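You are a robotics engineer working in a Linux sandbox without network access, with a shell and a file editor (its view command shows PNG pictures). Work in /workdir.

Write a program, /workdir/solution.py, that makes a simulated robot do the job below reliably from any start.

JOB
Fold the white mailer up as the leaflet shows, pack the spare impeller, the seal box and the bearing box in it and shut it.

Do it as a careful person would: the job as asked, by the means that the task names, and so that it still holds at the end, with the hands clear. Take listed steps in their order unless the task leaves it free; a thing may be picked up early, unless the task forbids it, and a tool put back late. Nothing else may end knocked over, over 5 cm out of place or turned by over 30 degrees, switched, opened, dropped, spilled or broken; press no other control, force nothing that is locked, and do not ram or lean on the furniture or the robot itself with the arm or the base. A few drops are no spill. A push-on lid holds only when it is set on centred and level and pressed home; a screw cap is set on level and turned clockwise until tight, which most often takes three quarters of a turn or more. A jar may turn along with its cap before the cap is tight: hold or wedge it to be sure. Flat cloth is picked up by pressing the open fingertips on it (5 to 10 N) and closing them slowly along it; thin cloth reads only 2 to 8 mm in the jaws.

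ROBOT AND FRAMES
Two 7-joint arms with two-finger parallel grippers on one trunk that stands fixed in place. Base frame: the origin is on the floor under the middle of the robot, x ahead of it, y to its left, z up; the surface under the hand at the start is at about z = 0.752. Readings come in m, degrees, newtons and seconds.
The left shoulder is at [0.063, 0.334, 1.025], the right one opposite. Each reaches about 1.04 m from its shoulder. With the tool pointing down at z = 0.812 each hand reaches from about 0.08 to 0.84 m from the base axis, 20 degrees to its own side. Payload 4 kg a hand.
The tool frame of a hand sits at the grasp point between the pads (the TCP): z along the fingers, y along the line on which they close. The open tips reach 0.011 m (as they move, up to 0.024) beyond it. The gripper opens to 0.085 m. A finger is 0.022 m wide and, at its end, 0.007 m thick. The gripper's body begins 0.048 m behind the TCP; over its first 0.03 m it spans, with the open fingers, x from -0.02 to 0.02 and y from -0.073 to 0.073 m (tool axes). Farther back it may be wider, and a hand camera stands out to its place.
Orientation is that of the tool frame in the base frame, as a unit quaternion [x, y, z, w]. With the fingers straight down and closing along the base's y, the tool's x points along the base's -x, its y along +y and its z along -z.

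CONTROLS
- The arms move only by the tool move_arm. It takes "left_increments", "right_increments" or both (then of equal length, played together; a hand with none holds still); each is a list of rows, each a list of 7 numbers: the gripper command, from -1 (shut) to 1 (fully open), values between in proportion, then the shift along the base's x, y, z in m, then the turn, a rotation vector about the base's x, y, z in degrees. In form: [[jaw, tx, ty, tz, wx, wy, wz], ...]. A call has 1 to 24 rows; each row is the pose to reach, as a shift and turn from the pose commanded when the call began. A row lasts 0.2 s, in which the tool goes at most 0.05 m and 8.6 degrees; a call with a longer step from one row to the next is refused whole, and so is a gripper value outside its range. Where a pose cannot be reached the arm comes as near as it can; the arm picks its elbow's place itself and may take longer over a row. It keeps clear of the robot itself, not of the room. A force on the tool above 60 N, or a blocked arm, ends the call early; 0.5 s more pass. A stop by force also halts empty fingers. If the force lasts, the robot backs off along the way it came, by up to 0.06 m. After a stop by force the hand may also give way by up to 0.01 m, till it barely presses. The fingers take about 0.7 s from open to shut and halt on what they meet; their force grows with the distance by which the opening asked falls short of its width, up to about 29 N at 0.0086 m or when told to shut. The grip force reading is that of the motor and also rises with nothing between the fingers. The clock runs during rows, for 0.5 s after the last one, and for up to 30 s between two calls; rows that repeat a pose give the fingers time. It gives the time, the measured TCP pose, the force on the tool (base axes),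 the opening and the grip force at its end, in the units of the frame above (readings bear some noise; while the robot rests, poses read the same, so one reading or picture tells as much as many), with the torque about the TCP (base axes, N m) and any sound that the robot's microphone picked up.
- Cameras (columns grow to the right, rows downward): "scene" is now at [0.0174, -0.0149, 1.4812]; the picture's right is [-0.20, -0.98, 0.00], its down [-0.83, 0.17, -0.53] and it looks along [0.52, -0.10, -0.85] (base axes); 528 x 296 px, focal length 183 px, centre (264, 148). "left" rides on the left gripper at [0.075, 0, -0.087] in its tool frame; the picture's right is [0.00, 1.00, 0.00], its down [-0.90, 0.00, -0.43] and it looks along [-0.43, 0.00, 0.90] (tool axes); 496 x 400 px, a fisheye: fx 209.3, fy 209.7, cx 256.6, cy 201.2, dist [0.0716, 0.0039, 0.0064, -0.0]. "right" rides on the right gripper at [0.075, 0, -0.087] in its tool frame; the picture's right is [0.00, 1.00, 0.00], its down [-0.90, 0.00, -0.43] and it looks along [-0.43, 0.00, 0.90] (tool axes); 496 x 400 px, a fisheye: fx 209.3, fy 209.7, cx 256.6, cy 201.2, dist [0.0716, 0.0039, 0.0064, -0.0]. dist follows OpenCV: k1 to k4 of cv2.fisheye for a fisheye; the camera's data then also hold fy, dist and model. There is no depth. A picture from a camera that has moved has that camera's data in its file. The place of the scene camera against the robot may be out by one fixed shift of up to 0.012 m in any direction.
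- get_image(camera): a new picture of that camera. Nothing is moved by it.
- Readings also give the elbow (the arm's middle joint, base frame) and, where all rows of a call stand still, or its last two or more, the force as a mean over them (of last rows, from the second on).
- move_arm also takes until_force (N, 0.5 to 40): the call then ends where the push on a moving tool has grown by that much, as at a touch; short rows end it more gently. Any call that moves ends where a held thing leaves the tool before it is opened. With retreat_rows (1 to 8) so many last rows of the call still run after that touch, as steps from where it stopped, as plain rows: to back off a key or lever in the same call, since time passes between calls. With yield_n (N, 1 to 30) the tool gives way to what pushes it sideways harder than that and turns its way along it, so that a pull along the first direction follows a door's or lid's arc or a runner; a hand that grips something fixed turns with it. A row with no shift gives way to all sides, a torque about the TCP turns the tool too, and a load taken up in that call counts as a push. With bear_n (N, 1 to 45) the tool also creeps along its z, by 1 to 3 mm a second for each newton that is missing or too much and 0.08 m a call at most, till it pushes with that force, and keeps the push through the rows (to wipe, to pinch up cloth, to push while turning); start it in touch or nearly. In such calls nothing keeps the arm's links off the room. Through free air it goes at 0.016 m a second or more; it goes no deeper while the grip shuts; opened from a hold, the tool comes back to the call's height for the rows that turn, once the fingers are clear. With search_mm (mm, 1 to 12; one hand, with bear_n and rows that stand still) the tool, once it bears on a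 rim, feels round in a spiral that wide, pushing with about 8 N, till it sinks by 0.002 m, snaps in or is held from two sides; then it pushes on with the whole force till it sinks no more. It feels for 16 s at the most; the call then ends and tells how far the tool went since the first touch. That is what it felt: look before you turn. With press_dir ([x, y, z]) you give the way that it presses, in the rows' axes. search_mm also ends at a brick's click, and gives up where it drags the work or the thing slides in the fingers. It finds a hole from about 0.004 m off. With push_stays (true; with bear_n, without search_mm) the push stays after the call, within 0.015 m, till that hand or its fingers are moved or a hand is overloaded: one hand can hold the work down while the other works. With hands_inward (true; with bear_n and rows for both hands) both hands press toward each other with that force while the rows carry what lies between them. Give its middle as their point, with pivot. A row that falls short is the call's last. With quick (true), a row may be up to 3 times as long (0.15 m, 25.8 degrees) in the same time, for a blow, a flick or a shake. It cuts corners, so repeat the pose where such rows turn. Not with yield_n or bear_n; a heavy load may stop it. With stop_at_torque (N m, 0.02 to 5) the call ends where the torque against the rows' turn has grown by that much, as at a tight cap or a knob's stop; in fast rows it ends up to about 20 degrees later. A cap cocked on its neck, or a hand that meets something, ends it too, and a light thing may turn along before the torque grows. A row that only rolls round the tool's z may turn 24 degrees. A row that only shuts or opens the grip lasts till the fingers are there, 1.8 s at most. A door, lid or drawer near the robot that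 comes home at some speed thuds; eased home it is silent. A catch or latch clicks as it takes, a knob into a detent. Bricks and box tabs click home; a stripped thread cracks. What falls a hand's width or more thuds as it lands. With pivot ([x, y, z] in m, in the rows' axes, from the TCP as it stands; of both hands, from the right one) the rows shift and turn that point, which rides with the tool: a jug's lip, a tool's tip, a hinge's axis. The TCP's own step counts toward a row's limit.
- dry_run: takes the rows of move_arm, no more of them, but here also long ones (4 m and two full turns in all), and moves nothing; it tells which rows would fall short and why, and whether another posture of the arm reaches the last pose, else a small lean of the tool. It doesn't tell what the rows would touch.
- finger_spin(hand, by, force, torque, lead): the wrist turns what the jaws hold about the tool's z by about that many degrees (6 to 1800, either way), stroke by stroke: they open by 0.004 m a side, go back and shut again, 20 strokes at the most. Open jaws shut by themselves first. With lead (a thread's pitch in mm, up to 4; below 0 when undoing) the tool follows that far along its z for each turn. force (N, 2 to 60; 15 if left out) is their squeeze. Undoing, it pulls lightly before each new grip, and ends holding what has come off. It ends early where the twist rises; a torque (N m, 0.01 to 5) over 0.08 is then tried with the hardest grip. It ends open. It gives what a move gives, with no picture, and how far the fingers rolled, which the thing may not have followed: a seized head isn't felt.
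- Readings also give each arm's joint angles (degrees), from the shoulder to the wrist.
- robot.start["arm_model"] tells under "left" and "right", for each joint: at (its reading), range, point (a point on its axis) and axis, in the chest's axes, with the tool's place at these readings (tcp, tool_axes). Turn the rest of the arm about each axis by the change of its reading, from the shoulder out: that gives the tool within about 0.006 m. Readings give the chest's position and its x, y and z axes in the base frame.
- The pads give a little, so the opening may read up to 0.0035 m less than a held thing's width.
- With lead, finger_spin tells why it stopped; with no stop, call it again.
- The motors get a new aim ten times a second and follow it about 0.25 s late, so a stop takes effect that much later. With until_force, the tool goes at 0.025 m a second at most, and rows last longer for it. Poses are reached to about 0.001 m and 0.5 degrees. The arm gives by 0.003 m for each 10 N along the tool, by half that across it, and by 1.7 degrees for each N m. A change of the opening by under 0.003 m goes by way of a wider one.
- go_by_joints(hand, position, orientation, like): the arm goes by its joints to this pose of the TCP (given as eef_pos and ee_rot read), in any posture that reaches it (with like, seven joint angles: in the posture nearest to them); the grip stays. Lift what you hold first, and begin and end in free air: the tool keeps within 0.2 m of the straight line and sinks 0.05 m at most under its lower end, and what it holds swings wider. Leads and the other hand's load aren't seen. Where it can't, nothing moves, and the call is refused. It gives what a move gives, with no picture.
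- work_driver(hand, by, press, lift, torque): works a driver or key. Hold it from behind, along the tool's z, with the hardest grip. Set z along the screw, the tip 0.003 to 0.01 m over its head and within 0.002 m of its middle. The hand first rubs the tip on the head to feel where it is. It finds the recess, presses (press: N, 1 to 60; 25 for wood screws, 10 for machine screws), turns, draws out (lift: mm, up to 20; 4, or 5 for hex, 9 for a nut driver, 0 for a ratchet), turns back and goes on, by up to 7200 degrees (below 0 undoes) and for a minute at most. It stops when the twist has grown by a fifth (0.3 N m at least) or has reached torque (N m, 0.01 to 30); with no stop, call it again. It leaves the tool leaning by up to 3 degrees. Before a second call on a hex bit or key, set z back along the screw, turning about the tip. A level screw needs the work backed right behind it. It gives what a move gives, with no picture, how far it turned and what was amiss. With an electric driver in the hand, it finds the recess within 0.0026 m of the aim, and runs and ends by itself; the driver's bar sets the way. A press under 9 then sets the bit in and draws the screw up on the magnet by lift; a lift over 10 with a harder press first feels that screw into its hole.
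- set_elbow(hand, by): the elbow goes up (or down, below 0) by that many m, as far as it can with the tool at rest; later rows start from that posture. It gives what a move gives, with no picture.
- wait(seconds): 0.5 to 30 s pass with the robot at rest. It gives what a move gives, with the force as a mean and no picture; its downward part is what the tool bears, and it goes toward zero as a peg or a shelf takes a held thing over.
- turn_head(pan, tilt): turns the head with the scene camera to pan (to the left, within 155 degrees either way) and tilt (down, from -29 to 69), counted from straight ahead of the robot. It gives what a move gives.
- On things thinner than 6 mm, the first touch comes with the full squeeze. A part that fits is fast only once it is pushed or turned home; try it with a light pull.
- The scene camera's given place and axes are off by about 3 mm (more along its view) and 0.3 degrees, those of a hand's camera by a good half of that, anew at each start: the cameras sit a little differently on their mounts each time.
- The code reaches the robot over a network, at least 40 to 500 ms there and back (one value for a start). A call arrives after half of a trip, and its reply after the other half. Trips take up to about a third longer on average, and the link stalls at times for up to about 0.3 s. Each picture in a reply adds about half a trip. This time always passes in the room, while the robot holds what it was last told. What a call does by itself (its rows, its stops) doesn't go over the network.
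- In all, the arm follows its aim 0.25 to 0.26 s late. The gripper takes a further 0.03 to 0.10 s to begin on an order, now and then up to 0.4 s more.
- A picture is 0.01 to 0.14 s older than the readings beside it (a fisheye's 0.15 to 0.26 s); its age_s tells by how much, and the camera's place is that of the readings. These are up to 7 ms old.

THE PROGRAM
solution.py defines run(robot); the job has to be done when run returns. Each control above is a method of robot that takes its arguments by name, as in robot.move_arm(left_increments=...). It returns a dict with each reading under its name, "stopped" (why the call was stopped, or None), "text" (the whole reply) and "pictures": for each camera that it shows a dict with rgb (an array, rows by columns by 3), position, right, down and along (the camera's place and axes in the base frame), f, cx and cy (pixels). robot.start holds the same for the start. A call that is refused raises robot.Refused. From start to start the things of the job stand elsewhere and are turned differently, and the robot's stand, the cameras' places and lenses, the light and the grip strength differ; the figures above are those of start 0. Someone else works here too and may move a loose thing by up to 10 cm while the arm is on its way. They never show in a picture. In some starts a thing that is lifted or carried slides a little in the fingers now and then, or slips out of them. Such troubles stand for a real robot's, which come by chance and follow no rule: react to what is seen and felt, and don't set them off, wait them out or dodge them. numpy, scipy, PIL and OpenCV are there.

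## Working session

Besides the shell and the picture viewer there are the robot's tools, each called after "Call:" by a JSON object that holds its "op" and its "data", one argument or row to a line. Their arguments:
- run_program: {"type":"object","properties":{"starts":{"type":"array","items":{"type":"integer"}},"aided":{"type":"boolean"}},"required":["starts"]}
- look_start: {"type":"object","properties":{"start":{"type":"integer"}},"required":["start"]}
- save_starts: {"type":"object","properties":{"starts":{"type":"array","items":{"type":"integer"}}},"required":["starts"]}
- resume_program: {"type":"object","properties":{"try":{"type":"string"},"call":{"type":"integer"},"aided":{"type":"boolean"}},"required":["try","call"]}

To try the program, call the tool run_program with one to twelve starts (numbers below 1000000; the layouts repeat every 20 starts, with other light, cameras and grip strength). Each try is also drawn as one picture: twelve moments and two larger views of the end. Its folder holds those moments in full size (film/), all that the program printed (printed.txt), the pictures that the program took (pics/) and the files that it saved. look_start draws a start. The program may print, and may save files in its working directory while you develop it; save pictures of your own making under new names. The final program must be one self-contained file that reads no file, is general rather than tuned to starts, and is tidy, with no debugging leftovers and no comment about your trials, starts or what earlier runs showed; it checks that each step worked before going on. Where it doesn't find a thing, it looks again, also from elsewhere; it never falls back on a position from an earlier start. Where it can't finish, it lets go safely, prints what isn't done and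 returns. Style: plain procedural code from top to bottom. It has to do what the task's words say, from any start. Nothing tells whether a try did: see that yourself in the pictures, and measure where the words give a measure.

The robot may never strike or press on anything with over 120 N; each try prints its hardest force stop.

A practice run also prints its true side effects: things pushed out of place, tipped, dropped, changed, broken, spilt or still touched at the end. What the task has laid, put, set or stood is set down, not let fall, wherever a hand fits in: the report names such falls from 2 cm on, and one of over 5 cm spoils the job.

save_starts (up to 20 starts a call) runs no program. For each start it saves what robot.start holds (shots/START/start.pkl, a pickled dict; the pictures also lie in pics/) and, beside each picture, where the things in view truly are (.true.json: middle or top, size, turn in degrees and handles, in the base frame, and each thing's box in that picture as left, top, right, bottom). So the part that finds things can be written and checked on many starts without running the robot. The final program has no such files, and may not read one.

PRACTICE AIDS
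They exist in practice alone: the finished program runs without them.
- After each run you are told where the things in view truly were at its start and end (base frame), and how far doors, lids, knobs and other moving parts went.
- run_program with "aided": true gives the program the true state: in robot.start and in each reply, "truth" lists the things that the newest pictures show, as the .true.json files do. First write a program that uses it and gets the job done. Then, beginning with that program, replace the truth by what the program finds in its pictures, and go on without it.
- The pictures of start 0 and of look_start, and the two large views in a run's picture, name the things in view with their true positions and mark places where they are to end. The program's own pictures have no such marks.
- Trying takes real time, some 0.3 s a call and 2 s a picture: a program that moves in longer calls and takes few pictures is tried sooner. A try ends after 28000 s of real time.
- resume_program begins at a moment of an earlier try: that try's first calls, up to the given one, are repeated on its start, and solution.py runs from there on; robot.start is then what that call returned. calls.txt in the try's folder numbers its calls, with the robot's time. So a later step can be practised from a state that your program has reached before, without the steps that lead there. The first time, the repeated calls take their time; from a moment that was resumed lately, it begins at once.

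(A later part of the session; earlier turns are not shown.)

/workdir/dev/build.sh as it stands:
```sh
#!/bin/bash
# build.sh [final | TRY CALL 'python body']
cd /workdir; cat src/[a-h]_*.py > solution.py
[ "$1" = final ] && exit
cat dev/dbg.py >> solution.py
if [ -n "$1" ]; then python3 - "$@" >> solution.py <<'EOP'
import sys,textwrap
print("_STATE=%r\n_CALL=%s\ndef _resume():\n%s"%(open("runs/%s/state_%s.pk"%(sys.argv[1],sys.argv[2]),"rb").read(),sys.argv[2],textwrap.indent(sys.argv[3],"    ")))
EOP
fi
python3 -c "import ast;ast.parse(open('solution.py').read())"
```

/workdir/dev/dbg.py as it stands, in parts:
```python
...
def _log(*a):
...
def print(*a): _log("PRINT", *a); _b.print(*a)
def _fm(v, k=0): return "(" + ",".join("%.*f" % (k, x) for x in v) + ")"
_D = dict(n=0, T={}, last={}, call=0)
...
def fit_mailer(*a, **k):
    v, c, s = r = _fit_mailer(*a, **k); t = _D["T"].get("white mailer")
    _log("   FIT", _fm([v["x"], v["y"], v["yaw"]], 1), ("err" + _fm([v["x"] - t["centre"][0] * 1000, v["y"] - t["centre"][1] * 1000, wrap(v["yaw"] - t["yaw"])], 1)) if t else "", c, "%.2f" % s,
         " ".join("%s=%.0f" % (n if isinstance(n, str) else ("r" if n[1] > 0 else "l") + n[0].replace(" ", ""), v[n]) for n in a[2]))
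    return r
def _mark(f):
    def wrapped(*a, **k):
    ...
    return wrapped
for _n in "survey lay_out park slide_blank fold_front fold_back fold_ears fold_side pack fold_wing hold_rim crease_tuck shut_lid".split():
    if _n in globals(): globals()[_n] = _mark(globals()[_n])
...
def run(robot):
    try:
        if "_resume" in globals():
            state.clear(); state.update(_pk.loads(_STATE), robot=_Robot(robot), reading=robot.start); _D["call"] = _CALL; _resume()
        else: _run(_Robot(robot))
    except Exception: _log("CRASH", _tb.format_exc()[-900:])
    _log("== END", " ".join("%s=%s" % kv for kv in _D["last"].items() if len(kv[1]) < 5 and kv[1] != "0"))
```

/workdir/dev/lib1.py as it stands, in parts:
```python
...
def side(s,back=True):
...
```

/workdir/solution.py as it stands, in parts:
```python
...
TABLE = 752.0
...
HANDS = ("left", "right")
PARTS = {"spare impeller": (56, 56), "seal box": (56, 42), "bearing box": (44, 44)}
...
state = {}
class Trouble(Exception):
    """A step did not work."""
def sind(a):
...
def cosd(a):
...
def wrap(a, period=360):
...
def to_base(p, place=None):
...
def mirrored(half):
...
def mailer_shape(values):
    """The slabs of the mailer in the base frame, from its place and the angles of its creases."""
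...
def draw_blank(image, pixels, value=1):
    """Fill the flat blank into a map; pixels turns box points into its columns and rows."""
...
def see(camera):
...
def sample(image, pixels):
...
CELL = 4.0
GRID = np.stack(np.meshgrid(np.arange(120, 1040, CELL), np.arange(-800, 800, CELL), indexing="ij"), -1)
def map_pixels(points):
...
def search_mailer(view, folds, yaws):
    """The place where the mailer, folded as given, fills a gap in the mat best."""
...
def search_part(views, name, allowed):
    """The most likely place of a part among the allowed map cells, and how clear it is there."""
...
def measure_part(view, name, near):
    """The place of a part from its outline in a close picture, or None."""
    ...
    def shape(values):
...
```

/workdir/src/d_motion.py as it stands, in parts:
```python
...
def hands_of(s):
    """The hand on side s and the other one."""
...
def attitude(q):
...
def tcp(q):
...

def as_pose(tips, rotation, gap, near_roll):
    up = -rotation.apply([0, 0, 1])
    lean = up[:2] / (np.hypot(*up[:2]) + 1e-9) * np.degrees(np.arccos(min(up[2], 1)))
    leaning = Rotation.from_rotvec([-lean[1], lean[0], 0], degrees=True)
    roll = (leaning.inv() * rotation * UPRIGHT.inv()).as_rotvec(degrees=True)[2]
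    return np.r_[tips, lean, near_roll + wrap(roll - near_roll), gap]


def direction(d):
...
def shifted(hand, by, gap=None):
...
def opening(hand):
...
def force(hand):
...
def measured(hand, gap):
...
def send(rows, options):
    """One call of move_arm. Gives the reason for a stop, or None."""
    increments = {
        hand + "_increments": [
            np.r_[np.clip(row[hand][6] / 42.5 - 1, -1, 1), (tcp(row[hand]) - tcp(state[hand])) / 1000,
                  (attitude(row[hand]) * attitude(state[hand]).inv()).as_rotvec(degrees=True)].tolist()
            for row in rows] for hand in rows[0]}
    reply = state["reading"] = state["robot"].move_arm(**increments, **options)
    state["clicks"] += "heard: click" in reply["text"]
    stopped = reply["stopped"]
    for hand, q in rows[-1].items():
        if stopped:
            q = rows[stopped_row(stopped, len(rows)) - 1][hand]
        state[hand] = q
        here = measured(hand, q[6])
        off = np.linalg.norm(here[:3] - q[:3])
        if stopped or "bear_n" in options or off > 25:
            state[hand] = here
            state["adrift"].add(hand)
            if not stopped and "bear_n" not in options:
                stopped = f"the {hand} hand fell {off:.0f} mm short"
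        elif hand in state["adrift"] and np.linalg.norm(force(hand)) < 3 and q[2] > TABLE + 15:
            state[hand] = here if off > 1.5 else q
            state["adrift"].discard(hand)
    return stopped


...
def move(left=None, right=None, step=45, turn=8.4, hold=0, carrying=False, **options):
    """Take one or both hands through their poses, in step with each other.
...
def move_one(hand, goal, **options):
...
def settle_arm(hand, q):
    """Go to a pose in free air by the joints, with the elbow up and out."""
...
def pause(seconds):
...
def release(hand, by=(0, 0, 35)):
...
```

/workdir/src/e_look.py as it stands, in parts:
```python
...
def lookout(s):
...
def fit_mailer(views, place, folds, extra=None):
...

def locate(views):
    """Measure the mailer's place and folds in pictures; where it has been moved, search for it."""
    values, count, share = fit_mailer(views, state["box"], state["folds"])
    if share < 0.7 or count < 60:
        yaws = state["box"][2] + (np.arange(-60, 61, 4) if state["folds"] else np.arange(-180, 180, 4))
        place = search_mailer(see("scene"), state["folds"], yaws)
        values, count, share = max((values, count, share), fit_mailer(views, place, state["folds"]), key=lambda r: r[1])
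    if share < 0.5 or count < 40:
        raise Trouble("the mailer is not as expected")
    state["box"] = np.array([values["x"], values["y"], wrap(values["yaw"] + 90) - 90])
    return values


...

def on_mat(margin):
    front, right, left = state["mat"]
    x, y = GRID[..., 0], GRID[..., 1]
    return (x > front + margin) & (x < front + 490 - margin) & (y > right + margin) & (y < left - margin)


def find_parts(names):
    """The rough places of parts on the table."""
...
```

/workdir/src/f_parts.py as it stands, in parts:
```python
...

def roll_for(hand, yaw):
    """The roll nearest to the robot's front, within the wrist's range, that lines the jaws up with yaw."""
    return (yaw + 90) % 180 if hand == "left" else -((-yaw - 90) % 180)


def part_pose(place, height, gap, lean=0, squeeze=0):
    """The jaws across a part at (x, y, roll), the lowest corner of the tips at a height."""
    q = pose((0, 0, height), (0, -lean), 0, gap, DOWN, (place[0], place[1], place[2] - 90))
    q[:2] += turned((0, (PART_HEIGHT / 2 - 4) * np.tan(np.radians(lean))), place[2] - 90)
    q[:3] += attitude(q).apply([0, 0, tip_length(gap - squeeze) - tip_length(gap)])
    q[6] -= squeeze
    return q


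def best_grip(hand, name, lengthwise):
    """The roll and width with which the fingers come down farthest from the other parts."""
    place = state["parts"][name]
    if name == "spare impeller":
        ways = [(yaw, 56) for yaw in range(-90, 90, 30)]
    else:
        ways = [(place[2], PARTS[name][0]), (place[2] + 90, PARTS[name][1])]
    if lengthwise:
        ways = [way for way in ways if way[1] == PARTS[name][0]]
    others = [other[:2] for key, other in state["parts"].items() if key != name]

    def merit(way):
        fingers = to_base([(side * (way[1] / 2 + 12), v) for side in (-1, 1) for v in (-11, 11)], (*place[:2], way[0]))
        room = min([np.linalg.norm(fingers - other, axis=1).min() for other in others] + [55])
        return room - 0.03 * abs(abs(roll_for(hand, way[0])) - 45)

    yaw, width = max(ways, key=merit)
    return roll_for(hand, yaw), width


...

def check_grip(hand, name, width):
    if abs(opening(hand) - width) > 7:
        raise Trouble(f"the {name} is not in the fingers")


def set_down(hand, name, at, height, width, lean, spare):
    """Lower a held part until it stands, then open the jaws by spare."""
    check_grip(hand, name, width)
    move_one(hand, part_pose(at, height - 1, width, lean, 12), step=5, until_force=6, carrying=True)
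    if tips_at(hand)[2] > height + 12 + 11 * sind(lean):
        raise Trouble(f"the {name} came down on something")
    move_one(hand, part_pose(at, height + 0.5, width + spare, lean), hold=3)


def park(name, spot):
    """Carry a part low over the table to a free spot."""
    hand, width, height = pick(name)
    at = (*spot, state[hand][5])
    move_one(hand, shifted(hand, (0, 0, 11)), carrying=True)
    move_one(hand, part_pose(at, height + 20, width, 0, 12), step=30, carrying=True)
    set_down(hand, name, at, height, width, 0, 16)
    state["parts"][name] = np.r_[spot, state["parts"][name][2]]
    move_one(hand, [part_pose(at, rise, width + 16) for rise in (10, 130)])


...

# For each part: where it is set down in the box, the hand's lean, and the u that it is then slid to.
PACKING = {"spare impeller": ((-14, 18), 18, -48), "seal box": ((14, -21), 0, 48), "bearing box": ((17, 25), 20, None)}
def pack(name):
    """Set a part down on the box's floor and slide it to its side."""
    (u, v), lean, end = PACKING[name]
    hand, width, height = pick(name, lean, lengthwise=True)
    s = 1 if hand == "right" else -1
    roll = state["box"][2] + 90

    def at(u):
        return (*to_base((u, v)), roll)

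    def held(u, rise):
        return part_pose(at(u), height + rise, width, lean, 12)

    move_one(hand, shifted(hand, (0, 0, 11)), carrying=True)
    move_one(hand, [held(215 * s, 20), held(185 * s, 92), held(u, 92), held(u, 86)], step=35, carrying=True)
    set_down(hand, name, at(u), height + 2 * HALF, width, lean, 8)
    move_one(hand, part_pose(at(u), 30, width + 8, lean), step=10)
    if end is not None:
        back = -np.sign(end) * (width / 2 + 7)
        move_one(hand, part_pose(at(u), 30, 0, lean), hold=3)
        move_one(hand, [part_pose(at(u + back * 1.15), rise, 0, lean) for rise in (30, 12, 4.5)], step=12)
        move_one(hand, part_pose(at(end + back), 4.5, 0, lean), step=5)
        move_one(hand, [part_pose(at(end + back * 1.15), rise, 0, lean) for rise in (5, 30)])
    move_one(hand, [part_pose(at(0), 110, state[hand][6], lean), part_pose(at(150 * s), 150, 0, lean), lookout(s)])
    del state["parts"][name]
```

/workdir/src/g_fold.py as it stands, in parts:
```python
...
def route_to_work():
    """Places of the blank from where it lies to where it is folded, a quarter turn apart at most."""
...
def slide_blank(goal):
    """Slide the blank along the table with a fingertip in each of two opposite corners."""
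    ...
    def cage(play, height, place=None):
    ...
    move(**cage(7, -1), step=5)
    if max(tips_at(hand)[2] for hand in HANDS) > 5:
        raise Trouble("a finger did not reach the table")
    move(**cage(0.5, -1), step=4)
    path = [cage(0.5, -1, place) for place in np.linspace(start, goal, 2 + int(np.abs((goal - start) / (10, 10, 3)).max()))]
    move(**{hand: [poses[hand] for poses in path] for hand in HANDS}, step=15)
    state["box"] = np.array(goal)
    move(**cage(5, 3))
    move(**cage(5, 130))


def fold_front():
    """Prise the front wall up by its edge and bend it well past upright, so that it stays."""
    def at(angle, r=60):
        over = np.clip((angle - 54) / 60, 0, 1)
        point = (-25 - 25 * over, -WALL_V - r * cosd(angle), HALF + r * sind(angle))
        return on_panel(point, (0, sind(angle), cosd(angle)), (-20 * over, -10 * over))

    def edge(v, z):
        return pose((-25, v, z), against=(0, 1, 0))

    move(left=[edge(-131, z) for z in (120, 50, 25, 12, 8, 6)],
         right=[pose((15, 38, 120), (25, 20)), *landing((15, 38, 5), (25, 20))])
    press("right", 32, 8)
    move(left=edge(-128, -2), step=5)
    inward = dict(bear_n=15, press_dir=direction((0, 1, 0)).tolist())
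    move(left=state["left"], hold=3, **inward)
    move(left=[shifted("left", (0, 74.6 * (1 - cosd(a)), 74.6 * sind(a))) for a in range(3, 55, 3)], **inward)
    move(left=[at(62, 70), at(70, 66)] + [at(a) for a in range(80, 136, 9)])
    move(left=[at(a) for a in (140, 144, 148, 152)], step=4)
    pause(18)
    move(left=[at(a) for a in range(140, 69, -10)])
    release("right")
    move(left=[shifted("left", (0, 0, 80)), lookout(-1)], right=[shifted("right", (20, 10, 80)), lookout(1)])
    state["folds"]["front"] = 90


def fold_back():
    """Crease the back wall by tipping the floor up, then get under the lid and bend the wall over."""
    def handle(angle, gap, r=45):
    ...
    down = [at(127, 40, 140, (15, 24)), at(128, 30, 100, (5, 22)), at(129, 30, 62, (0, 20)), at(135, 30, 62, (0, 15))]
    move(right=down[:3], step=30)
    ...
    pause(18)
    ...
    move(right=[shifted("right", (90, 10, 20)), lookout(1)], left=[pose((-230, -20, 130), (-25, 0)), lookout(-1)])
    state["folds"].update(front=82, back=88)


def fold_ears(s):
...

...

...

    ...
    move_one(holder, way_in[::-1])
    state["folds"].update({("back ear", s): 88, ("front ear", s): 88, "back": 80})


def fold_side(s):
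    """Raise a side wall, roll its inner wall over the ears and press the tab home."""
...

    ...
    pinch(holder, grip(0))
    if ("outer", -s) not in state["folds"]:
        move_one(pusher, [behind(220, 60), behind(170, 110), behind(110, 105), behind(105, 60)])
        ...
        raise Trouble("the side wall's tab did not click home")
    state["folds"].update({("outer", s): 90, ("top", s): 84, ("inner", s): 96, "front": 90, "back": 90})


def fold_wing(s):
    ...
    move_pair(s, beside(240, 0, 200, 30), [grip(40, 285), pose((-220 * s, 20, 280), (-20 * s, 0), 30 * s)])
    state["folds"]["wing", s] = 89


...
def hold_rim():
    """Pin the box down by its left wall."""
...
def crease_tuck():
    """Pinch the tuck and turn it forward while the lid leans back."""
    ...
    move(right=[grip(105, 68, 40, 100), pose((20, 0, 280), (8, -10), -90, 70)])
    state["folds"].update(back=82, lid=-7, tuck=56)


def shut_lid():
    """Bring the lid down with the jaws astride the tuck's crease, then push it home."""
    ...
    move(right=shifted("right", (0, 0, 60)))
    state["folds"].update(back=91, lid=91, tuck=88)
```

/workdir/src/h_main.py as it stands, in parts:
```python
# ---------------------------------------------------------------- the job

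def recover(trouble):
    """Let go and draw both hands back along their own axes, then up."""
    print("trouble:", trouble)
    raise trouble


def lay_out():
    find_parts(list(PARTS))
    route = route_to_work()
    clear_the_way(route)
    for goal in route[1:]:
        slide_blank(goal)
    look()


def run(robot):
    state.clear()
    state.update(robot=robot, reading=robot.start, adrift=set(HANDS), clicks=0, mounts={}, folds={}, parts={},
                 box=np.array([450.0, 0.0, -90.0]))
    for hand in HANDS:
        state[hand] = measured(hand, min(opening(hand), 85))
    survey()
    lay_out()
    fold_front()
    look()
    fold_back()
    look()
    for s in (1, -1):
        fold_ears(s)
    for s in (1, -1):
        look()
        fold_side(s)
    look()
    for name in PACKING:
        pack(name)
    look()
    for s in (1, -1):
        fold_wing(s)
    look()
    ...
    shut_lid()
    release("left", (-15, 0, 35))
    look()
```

View /tmp/m.png

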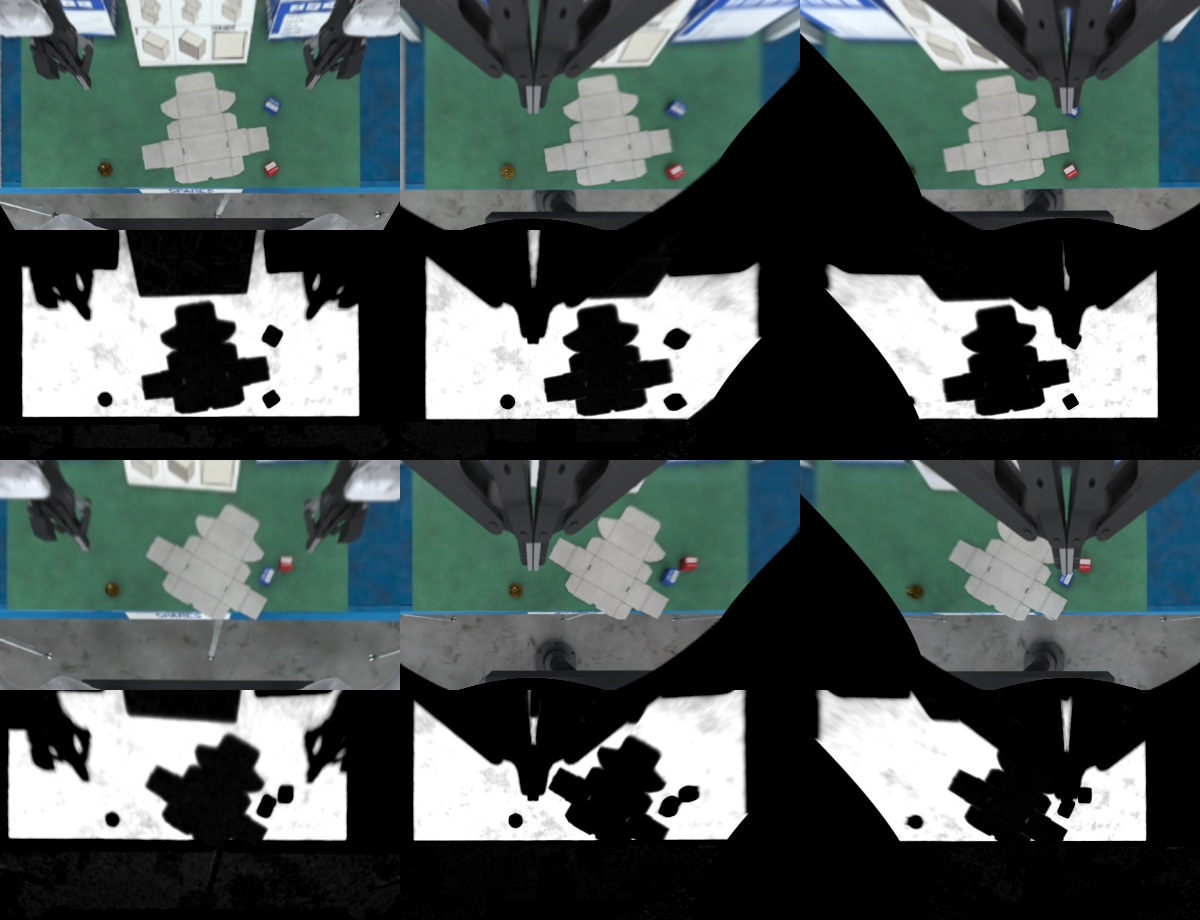

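```bash
cd /workdir; python3 - <<'E'
import re
def sub(f,a,b,n=1):
    s=open(f).read(); assert a in s,(f,a); open(f,'w').write(s.replace(a,b,n))
f='src/d_motion.py'
sub(f,'''        if stopped or "bear_n" in options or off > 25:''','''        if stopped or "bear_n" in options or off > 6 + np.linalg.norm(force(hand)):''')
sub(f,'''def as_pose(''','''def shoulder(hand):
    return np.array([60.0, 335.0 if hand == "left" else -335.0, 1025.0])


def in_reach(hand, q):
    wrist = tcp(q) - attitude(q).apply([0, 0, 309.5])
    return 268 < np.linalg.norm(wrist - shoulder(hand)) < 712


def as_pose(''')
f='src/e_look.py'
s=open(f).read()
a=s.index('def locate(views)'); b=s.index('def on_mat(')
s=s[:a]+'''def locate(views, options=({},)):
    """Measure the mailer's place and folds in pictures; where it has been moved, search for it.

    Of the options, each a set of crease angles that the last step may have left, the best is kept.
    """
    def best_fit(place):
        return max((fit_mailer(views, place, {**state["folds"], **option}) for option in options), key=lambda r: r[1] * r[2])

    values, count, share = best_fit(state["box"])
    if share < 0.7 or count < 60:
        yaws = state["box"][2] + (np.arange(-60, 61, 4) if state["folds"] else np.arange(-180, 180, 4))
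        found = best_fit(search_mailer(see("scene"), state["folds"], yaws))
        values, count, share = max((values, count, share), found, key=lambda r: r[1])
    if share < 0.5 or count < 40:
        raise Trouble("the mailer is not as expected")
    state["box"] = np.array([values["x"], values["y"], wrap(values["yaw"] + 90) - 90])
    state["folds"].update({name: values[name] for name in options[0]})


def look(options=({},)):
    """Take both hands to their lookouts beside the mailer and locate it."""
    move(left=lookout(-1), right=lookout(1))
    for s in (-1, 1):
        settle_arm(hands_of(s)[0], lookout(s))
    locate([see(hand) for hand in HANDS], options)


'''+s[b:]
open(f,'w').write(s)

f='src/f_parts.py'
s=open(f).read()
a=s.index('def roll_for('); b=s.index('def part_pose(')
s=s[:a]+s[b:]
a=s.index('def best_grip('); b=s.index('def check_grip(')
s=s[:a]+'''def hand_for(name):
    return "left" if state["parts"][name][1] > state["box"][1] else "right"


def hand_clearance(q):
    """How far the gripper's body and camera keep from the mailer and from what stands behind the mat."""
    balls = np.array([(0, -55, -55, 22), (0, 55, -55, 22), (81, 0, -100, 20), (0, 0, -130, 55),
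                      (55, -30, -153, 28), (55, 30, -153, 28), (0, 0, -210, 45)], float)
    centres = tcp(q) + attitude(q).apply(balls[:, :3])
    card = np.concatenate(mailer_shape({**state["folds"], **dict(zip(("x", "y", "yaw"), state["box"]))}), axis=2)[0, 0]
    apart = np.linalg.norm(centres[:, None] - card, axis=-1).min(1)
    return (np.minimum(apart, state["mat"][0] + 510 - centres[:, 0]) - balls[:, 3]).min()


def best_grip(name, leans, lengthwise):
    """The roll, width and lean within reach with which the hand keeps clearest, or None."""
    hand, place = hand_for(name), state["parts"][name]
    way = 1 if hand == "left" else -1
    others = [other[:2] for key, other in state["parts"].items() if key != name]
    grips = []
    for turn in range(0, 360, 15 if name == "spare impeller" else 90):
        width = PARTS[name][turn % 180 != 0]
        roll = way * ((way * (place[2] + turn + 90) + 15) % 360 - 15)
        fingers = to_base([(side * (width / 2 + 12), v) for side in (-1, 1) for v in (-11, 11)], (*place[:2], roll - 90))
        room = min([np.linalg.norm(fingers - other, axis=1).min() for other in others] + [55])
        for lean in leans:
            poses = [part_pose((*place[:2], roll), height, width + 16, lean) for height in (2, 60)]
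            clear = hand_clearance(poses[0])
            if abs(roll) < 285 and clear > 10 and all(in_reach(hand, q) for q in poses) \\
                    and (width == PARTS[name][0] or not lengthwise):
                grips.append((room + min(clear, 30) - 0.03 * abs(roll - 30 * way) - 0.2 * abs(lean), roll, width, lean))
    return max(grips)[1:] if grips else None


def sight_part(name):
    """Measure a part in a close picture. Gives how far it lies from where it was thought to be."""
    place = state["parts"][name]
    view = see(hand_for(name))
    score, near = search_part([view], name, on_mat(0) & (np.linalg.norm(GRID - place[:2], axis=-1) < 150))
    if score < 0.1:
        raise Trouble(f"the {name} is not where it was seen")
    exact = measure_part(view, name, near)
    state["parts"][name] = np.r_[near, 0] if exact is None else exact
    return np.inf if exact is None else np.linalg.norm(exact[:2] - place[:2])


def approach(name):
    """Bring a hand over a part, or as near as it reaches upright, and measure the part."""
    for height in (130, 80, 110, 70):
        hand = hand_for(name)
        arm = state["parts"][name][:2] - shoulder(hand)[:2]
        spot = shoulder(hand)[:2] + arm * np.clip(np.linalg.norm(arm), 300, 660) / np.linalg.norm(arm)
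        move_one(hand, [part_pose((*spot, 0), rise, 76) for rise in (150, height)])
        if sight_part(name) < 30:
            return
    raise Trouble(f"the {name} could not be measured")


def pick(name, roll, width, lean):
    """Grip a part and lift it a little. Gives the hand and the height of its fingertips on the part."""
    hand = hand_for(name)
    move_one(hand, [part_pose((*state["parts"][name][:2], roll), rise, 76, lean) for rise in (90, 55)])
    yaw = state["parts"][name][2]
    if sight_part(name) > 12:
        raise Trouble(f"the {name} has moved")
    roll += wrap(state["parts"][name][2] - yaw, 90) * (name != "spare impeller")
    at = (*state["parts"][name][:2], roll)
    blank = np.zeros(GRID.shape[:2], np.uint8)
    draw_blank(blank, lambda p: map_pixels(to_base(p)))
    beside_card = not state["folds"] and blank[np.linalg.norm(GRID - at[:2], axis=-1) < width / 2 + 22].any()
    height = 4.0 if beside_card else 1.5
    move_one(hand, [part_pose(at, rise, width + 16, lean) for rise in (45, 26)])
    if not move_one(hand, part_pose(at, height, width + 16, lean), step=5, until_force=8):
        raise Trouble(f"a finger came down on the {name}")
    state["carried"] = (hand, name, at, height, width, lean)
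    move_one(hand, [part_pose(at, height, width, lean, squeeze) for squeeze in (-6, 2, 12)], hold=3)
    move_one(hand, part_pose(at, height + 9, width, lean, 12), step=5, carrying=True)
    check_grip(hand, name, width)
    move_one(hand, shifted(hand, (0, 0, 11)), carrying=True)
    return hand, height


'''+s[b:]
a=s.index('def park('); b=s.index('# For each part')
s=s[:a]+'''def park(name):
    """Carry a part low over the table to the nearest free spot that is easy to reach."""
    approach(name)
    hand = hand_for(name)
    reach = np.linalg.norm(GRID - shoulder(hand)[:2], axis=-1)
    free = on_mat(55) & (state["room"] > 80) & (reach > 370) & (reach < 600) & (GRID[..., 1] * shoulder(hand)[1] > 0)
    for other, place in state["parts"].items():
        free &= (np.linalg.norm(GRID - place[:2], axis=-1) > 115) | (other == name)
    grip = best_grip(name, (0, 15, -15), False)
    if grip is None or not free.any():
        raise Trouble(f"the {name} cannot be moved aside")
    spot = GRID[free][np.argmin(np.linalg.norm(GRID[free] - state["parts"][name][:2], axis=1))]
    _, width, lean = grip
    hand, height = pick(name, *grip)
    at = (*spot, state[hand][5])
    move_one(hand, part_pose(at, height + 20, width, lean, 12), step=30, carrying=True)
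    set_down(hand, name, at, height, width, lean, 16)
    state["parts"][name] = np.r_[spot, state["parts"][name][2]]
    move_one(hand, [part_pose(at, rise, width + 16, lean) for rise in (10, 60)] + [part_pose((*spot, 0), 150, 76)])


def clear_the_way(route):
    """Move those parts aside that lie where the blank or the hands will pass, or too close together."""
    busy = np.zeros(GRID.shape[:2], np.uint8)
    for a, b in zip(route, route[1:]):
        for place in np.linspace(a, b, 25):
            draw_blank(busy, lambda p: map_pixels(to_base(p, place)))
    for area in (mirrored([(290, -20), (290, 5)]), mirrored([(180, -90), (180, 260)])):
        cv2.fillPoly(busy, [np.int32(map_pixels(to_base(area, route[-1])))], 1)
    state["room"] = cv2.distanceTransform(1 - busy, cv2.DIST_L2, 5) * CELL
    for _ in range(8):
        parts = state["parts"]
        room = {name: sample(state["room"], map_pixels([[place]]))[0, 0] for name, place in parts.items()}
        crowded = [a for a in parts for b in parts if a != b and np.linalg.norm(parts[a][:2] - parts[b][:2]) < 90]
        in_the_way = [name for name in parts if room[name] < 55] or crowded
        if not in_the_way:
            return
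        park(max(in_the_way, key=room.get))
    raise Trouble("the parts could not be moved aside")


'''+s[b:]
s=s.replace('''    move_one(hand, part_pose(at, height + 0.5, width + spare, lean), hold=3)
''','''    move_one(hand, part_pose(at, height + 0.5, width + spare, lean), hold=3)
    state["carried"] = None
''')
s=s.replace('''    hand, width, height = pick(name, lean, lengthwise=True)
''','''    approach(name)
    if best_grip(name, (lean,), True) is None:
        park(name)
        approach(name)
    grip = best_grip(name, (lean,), True)
    if grip is None:
        raise Trouble(f"the {name} is out of reach")
    width = grip[1]
    hand, height = pick(name, *grip)
''').replace('''    move_one(hand, shifted(hand, (0, 0, 11)), carrying=True)
    move_one(hand, [held(215 * s, 20), held(185 * s, 92), held(u, 92), held(u, 86)], step=35, carrying=True)
''','''    move_one(hand, [held(260 * s, 20), held(225 * s, 20)], step=35, carrying=True)
    check_grip(hand, name, width)
    move_one(hand, [held(185 * s, 92), held(u, 92), held(u, 86)], step=35, carrying=True)
''').replace("(width / 2 + 7)","(width / 2 + 11.5)").replace("back * 1.15","back * 1.12")
open(f,'w').write(s)

f='src/g_fold.py'
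sub(f,'''    move(left=edge(-128, -2), step=5)
    inward = dict(bear_n=15, press_dir=direction((0, 1, 0)).tolist())
    move(left=state["left"], hold=3, **inward)
    move(left=[shifted("left", (0, 74.6 * (1 - cosd(a)), 74.6 * sind(a))) for a in range(3, 55, 3)], **inward)
    move(left=[at(62, 70), at(70, 66)] + [at(a) for a in range(80, 136, 9)])
''','''    inward = dict(bear_n=15, press_dir=direction((0, 1, 0)).tolist())
    for start in (0, 9, 6, 9):
        move(left=edge(-128, -2), step=5)
        move(left=state["left"], hold=3, **inward)
        arc = [(0, 74.6 * (cosd(start) - cosd(a)), 74.6 * (sind(a) - sind(start))) for a in range(start + 3, 55, 3)]
        move(left=[shifted("left", by) for by in arc], **inward)
        move(left=[at(62, 70), at(70, 66), at(80), at(89)], hold=4)
        if force("left")[1] < -1.5:
            break
        move(left=[at(70, 66), edge(-135, 65), edge(-135, 8)])
    else:
        raise Trouble("the front wall did not come up")
    move(left=[at(a) for a in range(98, 136, 9)])
''')
sub(f,'''    move(**cage(5, 130))
''','''    move(**cage(5, 130))
    move(**{hand: np.r_[state[hand][0], goal[1] + 270 * s, TABLE + 170, state[hand][3:]] for hand, s in zip(HANDS, (1, -1))})
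''')
sub(f,'''    state["folds"]["front"] = 90
''','')
sub(f,'''    state["folds"].update(front=82, back=88)
''','''    state["folds"]["front"] = 82
''')
sub(f,'''    state["folds"].update({("back ear", s): 88, ("front ear", s): 88, "back": 80})
''','''    state["folds"]["back"] = 80
''')
sub(f,'''    if ("outer", -s) not in state["folds"]:''','''    if state["folds"].get(("inner", -s), 0) < 80:''')
sub(f,'''    state["folds"].update({("outer", s): 90, ("top", s): 84, ("inner", s): 96, "front": 90, "back": 90})
''','''    state["folds"].update(front=90, back=85)
''')
sub(f,'''    state["folds"]["wing", s] = 89
''','')
sub(f,'''    state["folds"].update(back=82, lid=-7, tuck=56)
''','')
sub(f,'''    state["folds"].update(back=91, lid=91, tuck=88)
''','''    release("left", (-15, 0, 35))
    state["folds"]["back"] = 91


def close_box():
    hold_rim()
    crease_tuck()
    shut_lid()
''')
open('src/h_main.py','w').write('''# ---------------------------------------------------------------- the job

def put_back():
    """Set a part that is still in the fingers down where it was picked up."""
    hand, name, at, height, width, lean = state["carried"]
    if abs(opening(hand) - width) < 7:
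        q = part_pose(at, height + 25, width, lean, 12)
        state[hand] = measured(hand, q[6])
        if np.linalg.norm(state[hand][:2] - q[:2]) > 20:
            move_one(hand, [np.r_[p[:2], TABLE + 100, p[3:]] for p in (state[hand], q)] + [q], step=30)
        move_one(hand, part_pose(at, height - 1, width, lean, 12), step=5, until_force=6)
        move_one(hand, shifted(hand, (0, 0, 1), width + 16), hold=3)
    state["carried"] = None


def withdraw():
    """Let go and draw each hand back along its own axis, then up and out to its side."""
    pause(0.5)
    if state["carried"]:
        put_back()
    for hand in HANDS:
        gap = state[hand][6]
        state[hand] = measured(hand, gap)
        if gap == 0 and opening(hand) > 1:
            move_one(hand, shifted(hand, (0, 0, 0), 25), hold=3)
    for s in (1, -1):
        hand = hands_of(s)[0]
        q = state[hand].copy()
        q[:3] -= attitude(q).apply([0, 0, 70 * (q[2] < TABLE + 250)])
        high = np.r_[q[:2], max(q[2], TABLE + (270 if state["folds"].get("back", 0) > 30 else 150)), q[3:]]
        move_one(hand, [q, high, np.r_[lookout(s)[:2], high[2], lookout(s)[3:]]], step=30)
        state[hand] = measured(hand, 0)
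        state["adrift"].discard(hand)


def attempt(step, *args, tries=3):
    """Do a step that checks itself; after trouble, take the hands away and begin it again."""
    for left in reversed(range(tries)):
        try:
            return step(*args)
        except Trouble as trouble:
            if not left:
                raise
            print(f"trying again, because {trouble}")
            withdraw()


def lay_out():
    """Bring the blank square in front of the robot, with the parts out of its way."""
    for _ in range(4):
        find_parts(list(PARTS))
        locate([see(hand) for hand in HANDS])
        route = route_to_work()
        clear_the_way(route)
        if np.all(np.abs(route[0] - route[-1]) < (18, 30, 7)):
            return
        slide_blank(route[1])
    raise Trouble("the blank could not be slid into place")


def fold(action, args, done, *failed):
    """Make a fold until the pictures show the crease angles done, not those of a failed one."""
    for left in reversed(range(3)):
        try:
            action(*args)
        except Trouble as trouble:
            if not left:
                raise
            print(f"trying again, because {trouble}")
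            withdraw()
            look((done, *failed))
            continue
        look((done, *failed))
        if all(abs(state["folds"][name] - angle) < 15 for name, angle in done.items()):
            return
    raise Trouble("a fold did not stay")


def find_and_pack(name):
    look()
    try:
        pack(name)
    except Trouble as trouble:
        print(f"trying again, because {trouble}")
        withdraw()
        find_parts([name])
        look()
        pack(name)


def run(robot):
    state.clear()
    state.update(robot=robot, reading=robot.start, adrift=set(HANDS), clicks=0, mounts={}, folds={}, parts={},
                 carried=None, box=np.array([450.0, 0.0, -90.0]))
    for hand in HANDS:
        state[hand] = measured(hand, min(opening(hand), 85))
    attempt(survey)
    attempt(lay_out, tries=5)
    look()
    fold(fold_front, (), {"front": 88}, *({"front": a} for a in (5, 30, 60)))
    fold(fold_back, (), {"back": 88}, *({"back": a} for a in (3, 20, 40, 62)))
    for s in (1, -1):
        ears = [{("back ear", s): a, ("front ear", s): b} for a in (88, 45, 0) for b in (88, 45, 0)]
        fold(fold_ears, (s,), *ears)
    for s in (1, -1):
        walls = [{("outer", s): a, ("top", s): b, ("inner", s): c} for a, b, c in ((90, 84, 96), (55, 50, 60), (45, 5, 5), (3, 0, 0))]
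        fold(fold_side, (s,), *walls)
    for name in PACKING:
        find_and_pack(name)
    look()
    for s in (1, -1):
        fold(fold_wing, (s,), *({("wing", s): a} for a in (89, 45, 0)))
    close_box()
    look([dict(lid=a, tuck=b) for a, b in ((91, 88), (75, 100), (45, 80), (0, 60))])
    print("lid", state["folds"]["lid"])
''')
sub('dev/dbg.py','''    _log("   FIT", _fm''','''    _D["fit"] = (c * s, "   FIT", _fm''')
sub('dev/dbg.py','''for n in a[2]))
    return r
''','''for n in list(a[2])[-4:]))
    _D.setdefault("fits", []).append(_D["fit"])
    return r
_locate = locate
def locate(*a, **k):
    _D["fits"] = []
    try: _locate(*a, **k)
    finally: _log(*max(_D["fits"])[1:], "| all", " ".join("%.0f" % f[0] for f in _D["fits"]))
_sight = sight_part
def sight_part(name):
    d = _sight(name); t = _D["T"].get(name); p = state["parts"][name]
    if t: _log("   PART", name, "moved %.0f" % d, "err" + _fm([p[0] - t["centre"][0] * 1000, p[1] - t["centre"][1] * 1000, wrap(p[2] - t["yaw"], 180)], 1))
    return d
''')
sub('dev/dbg.py','fold_wing hold_rim crease_tuck shut_lid','fold_wing hold_rim crease_tuck shut_lid withdraw')
sub('dev/dbg.py','_tb.format_exc()[-900:]','" | ".join("%s:%d" % (f.name, f.lineno) for f in _tb.extract_tb(_sys.exc_info()[2]) if f.name != "wrapped"), repr(_sys.exc_info()[1])')
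E
cat > dev/sum.sh <<'E'
#!/bin/bash
# sum.sh [run number]: short account of each start of a run
cd /workdir; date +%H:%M; n=${1:-$(ls runs | tail -1 | cut -d_ -f1)}
for d in runs/${n}_*; do echo "## $d: $(grep '^==' $d/log.txt | grep -v END | awk '{print $2}' | sed 's/(.*//; s/fold_//' | tr '\n' ' ')"; grep -h "PRINT\|CRASH\|REFUSED\|== END\|STOP\|TEXT" $d/log.txt | grep -v "fold_side.*left the tool\|shut_lid.*left the tool\|fold_side.*heard: click'\]$" | cut -c1-${2:-230}; done
E
chmod +x dev/sum.sh; dev/build.sh; python3 -m pyflakes solution.py 2>&1 | head
```

```text
python3.13: No module named pyflakes
```

```bash
cd /workdir; sed -i 's/< (18, 30, 7))/< (13, 30, 6))/' src/h_main.py; dev/build.sh
```

```text
(no output)
```

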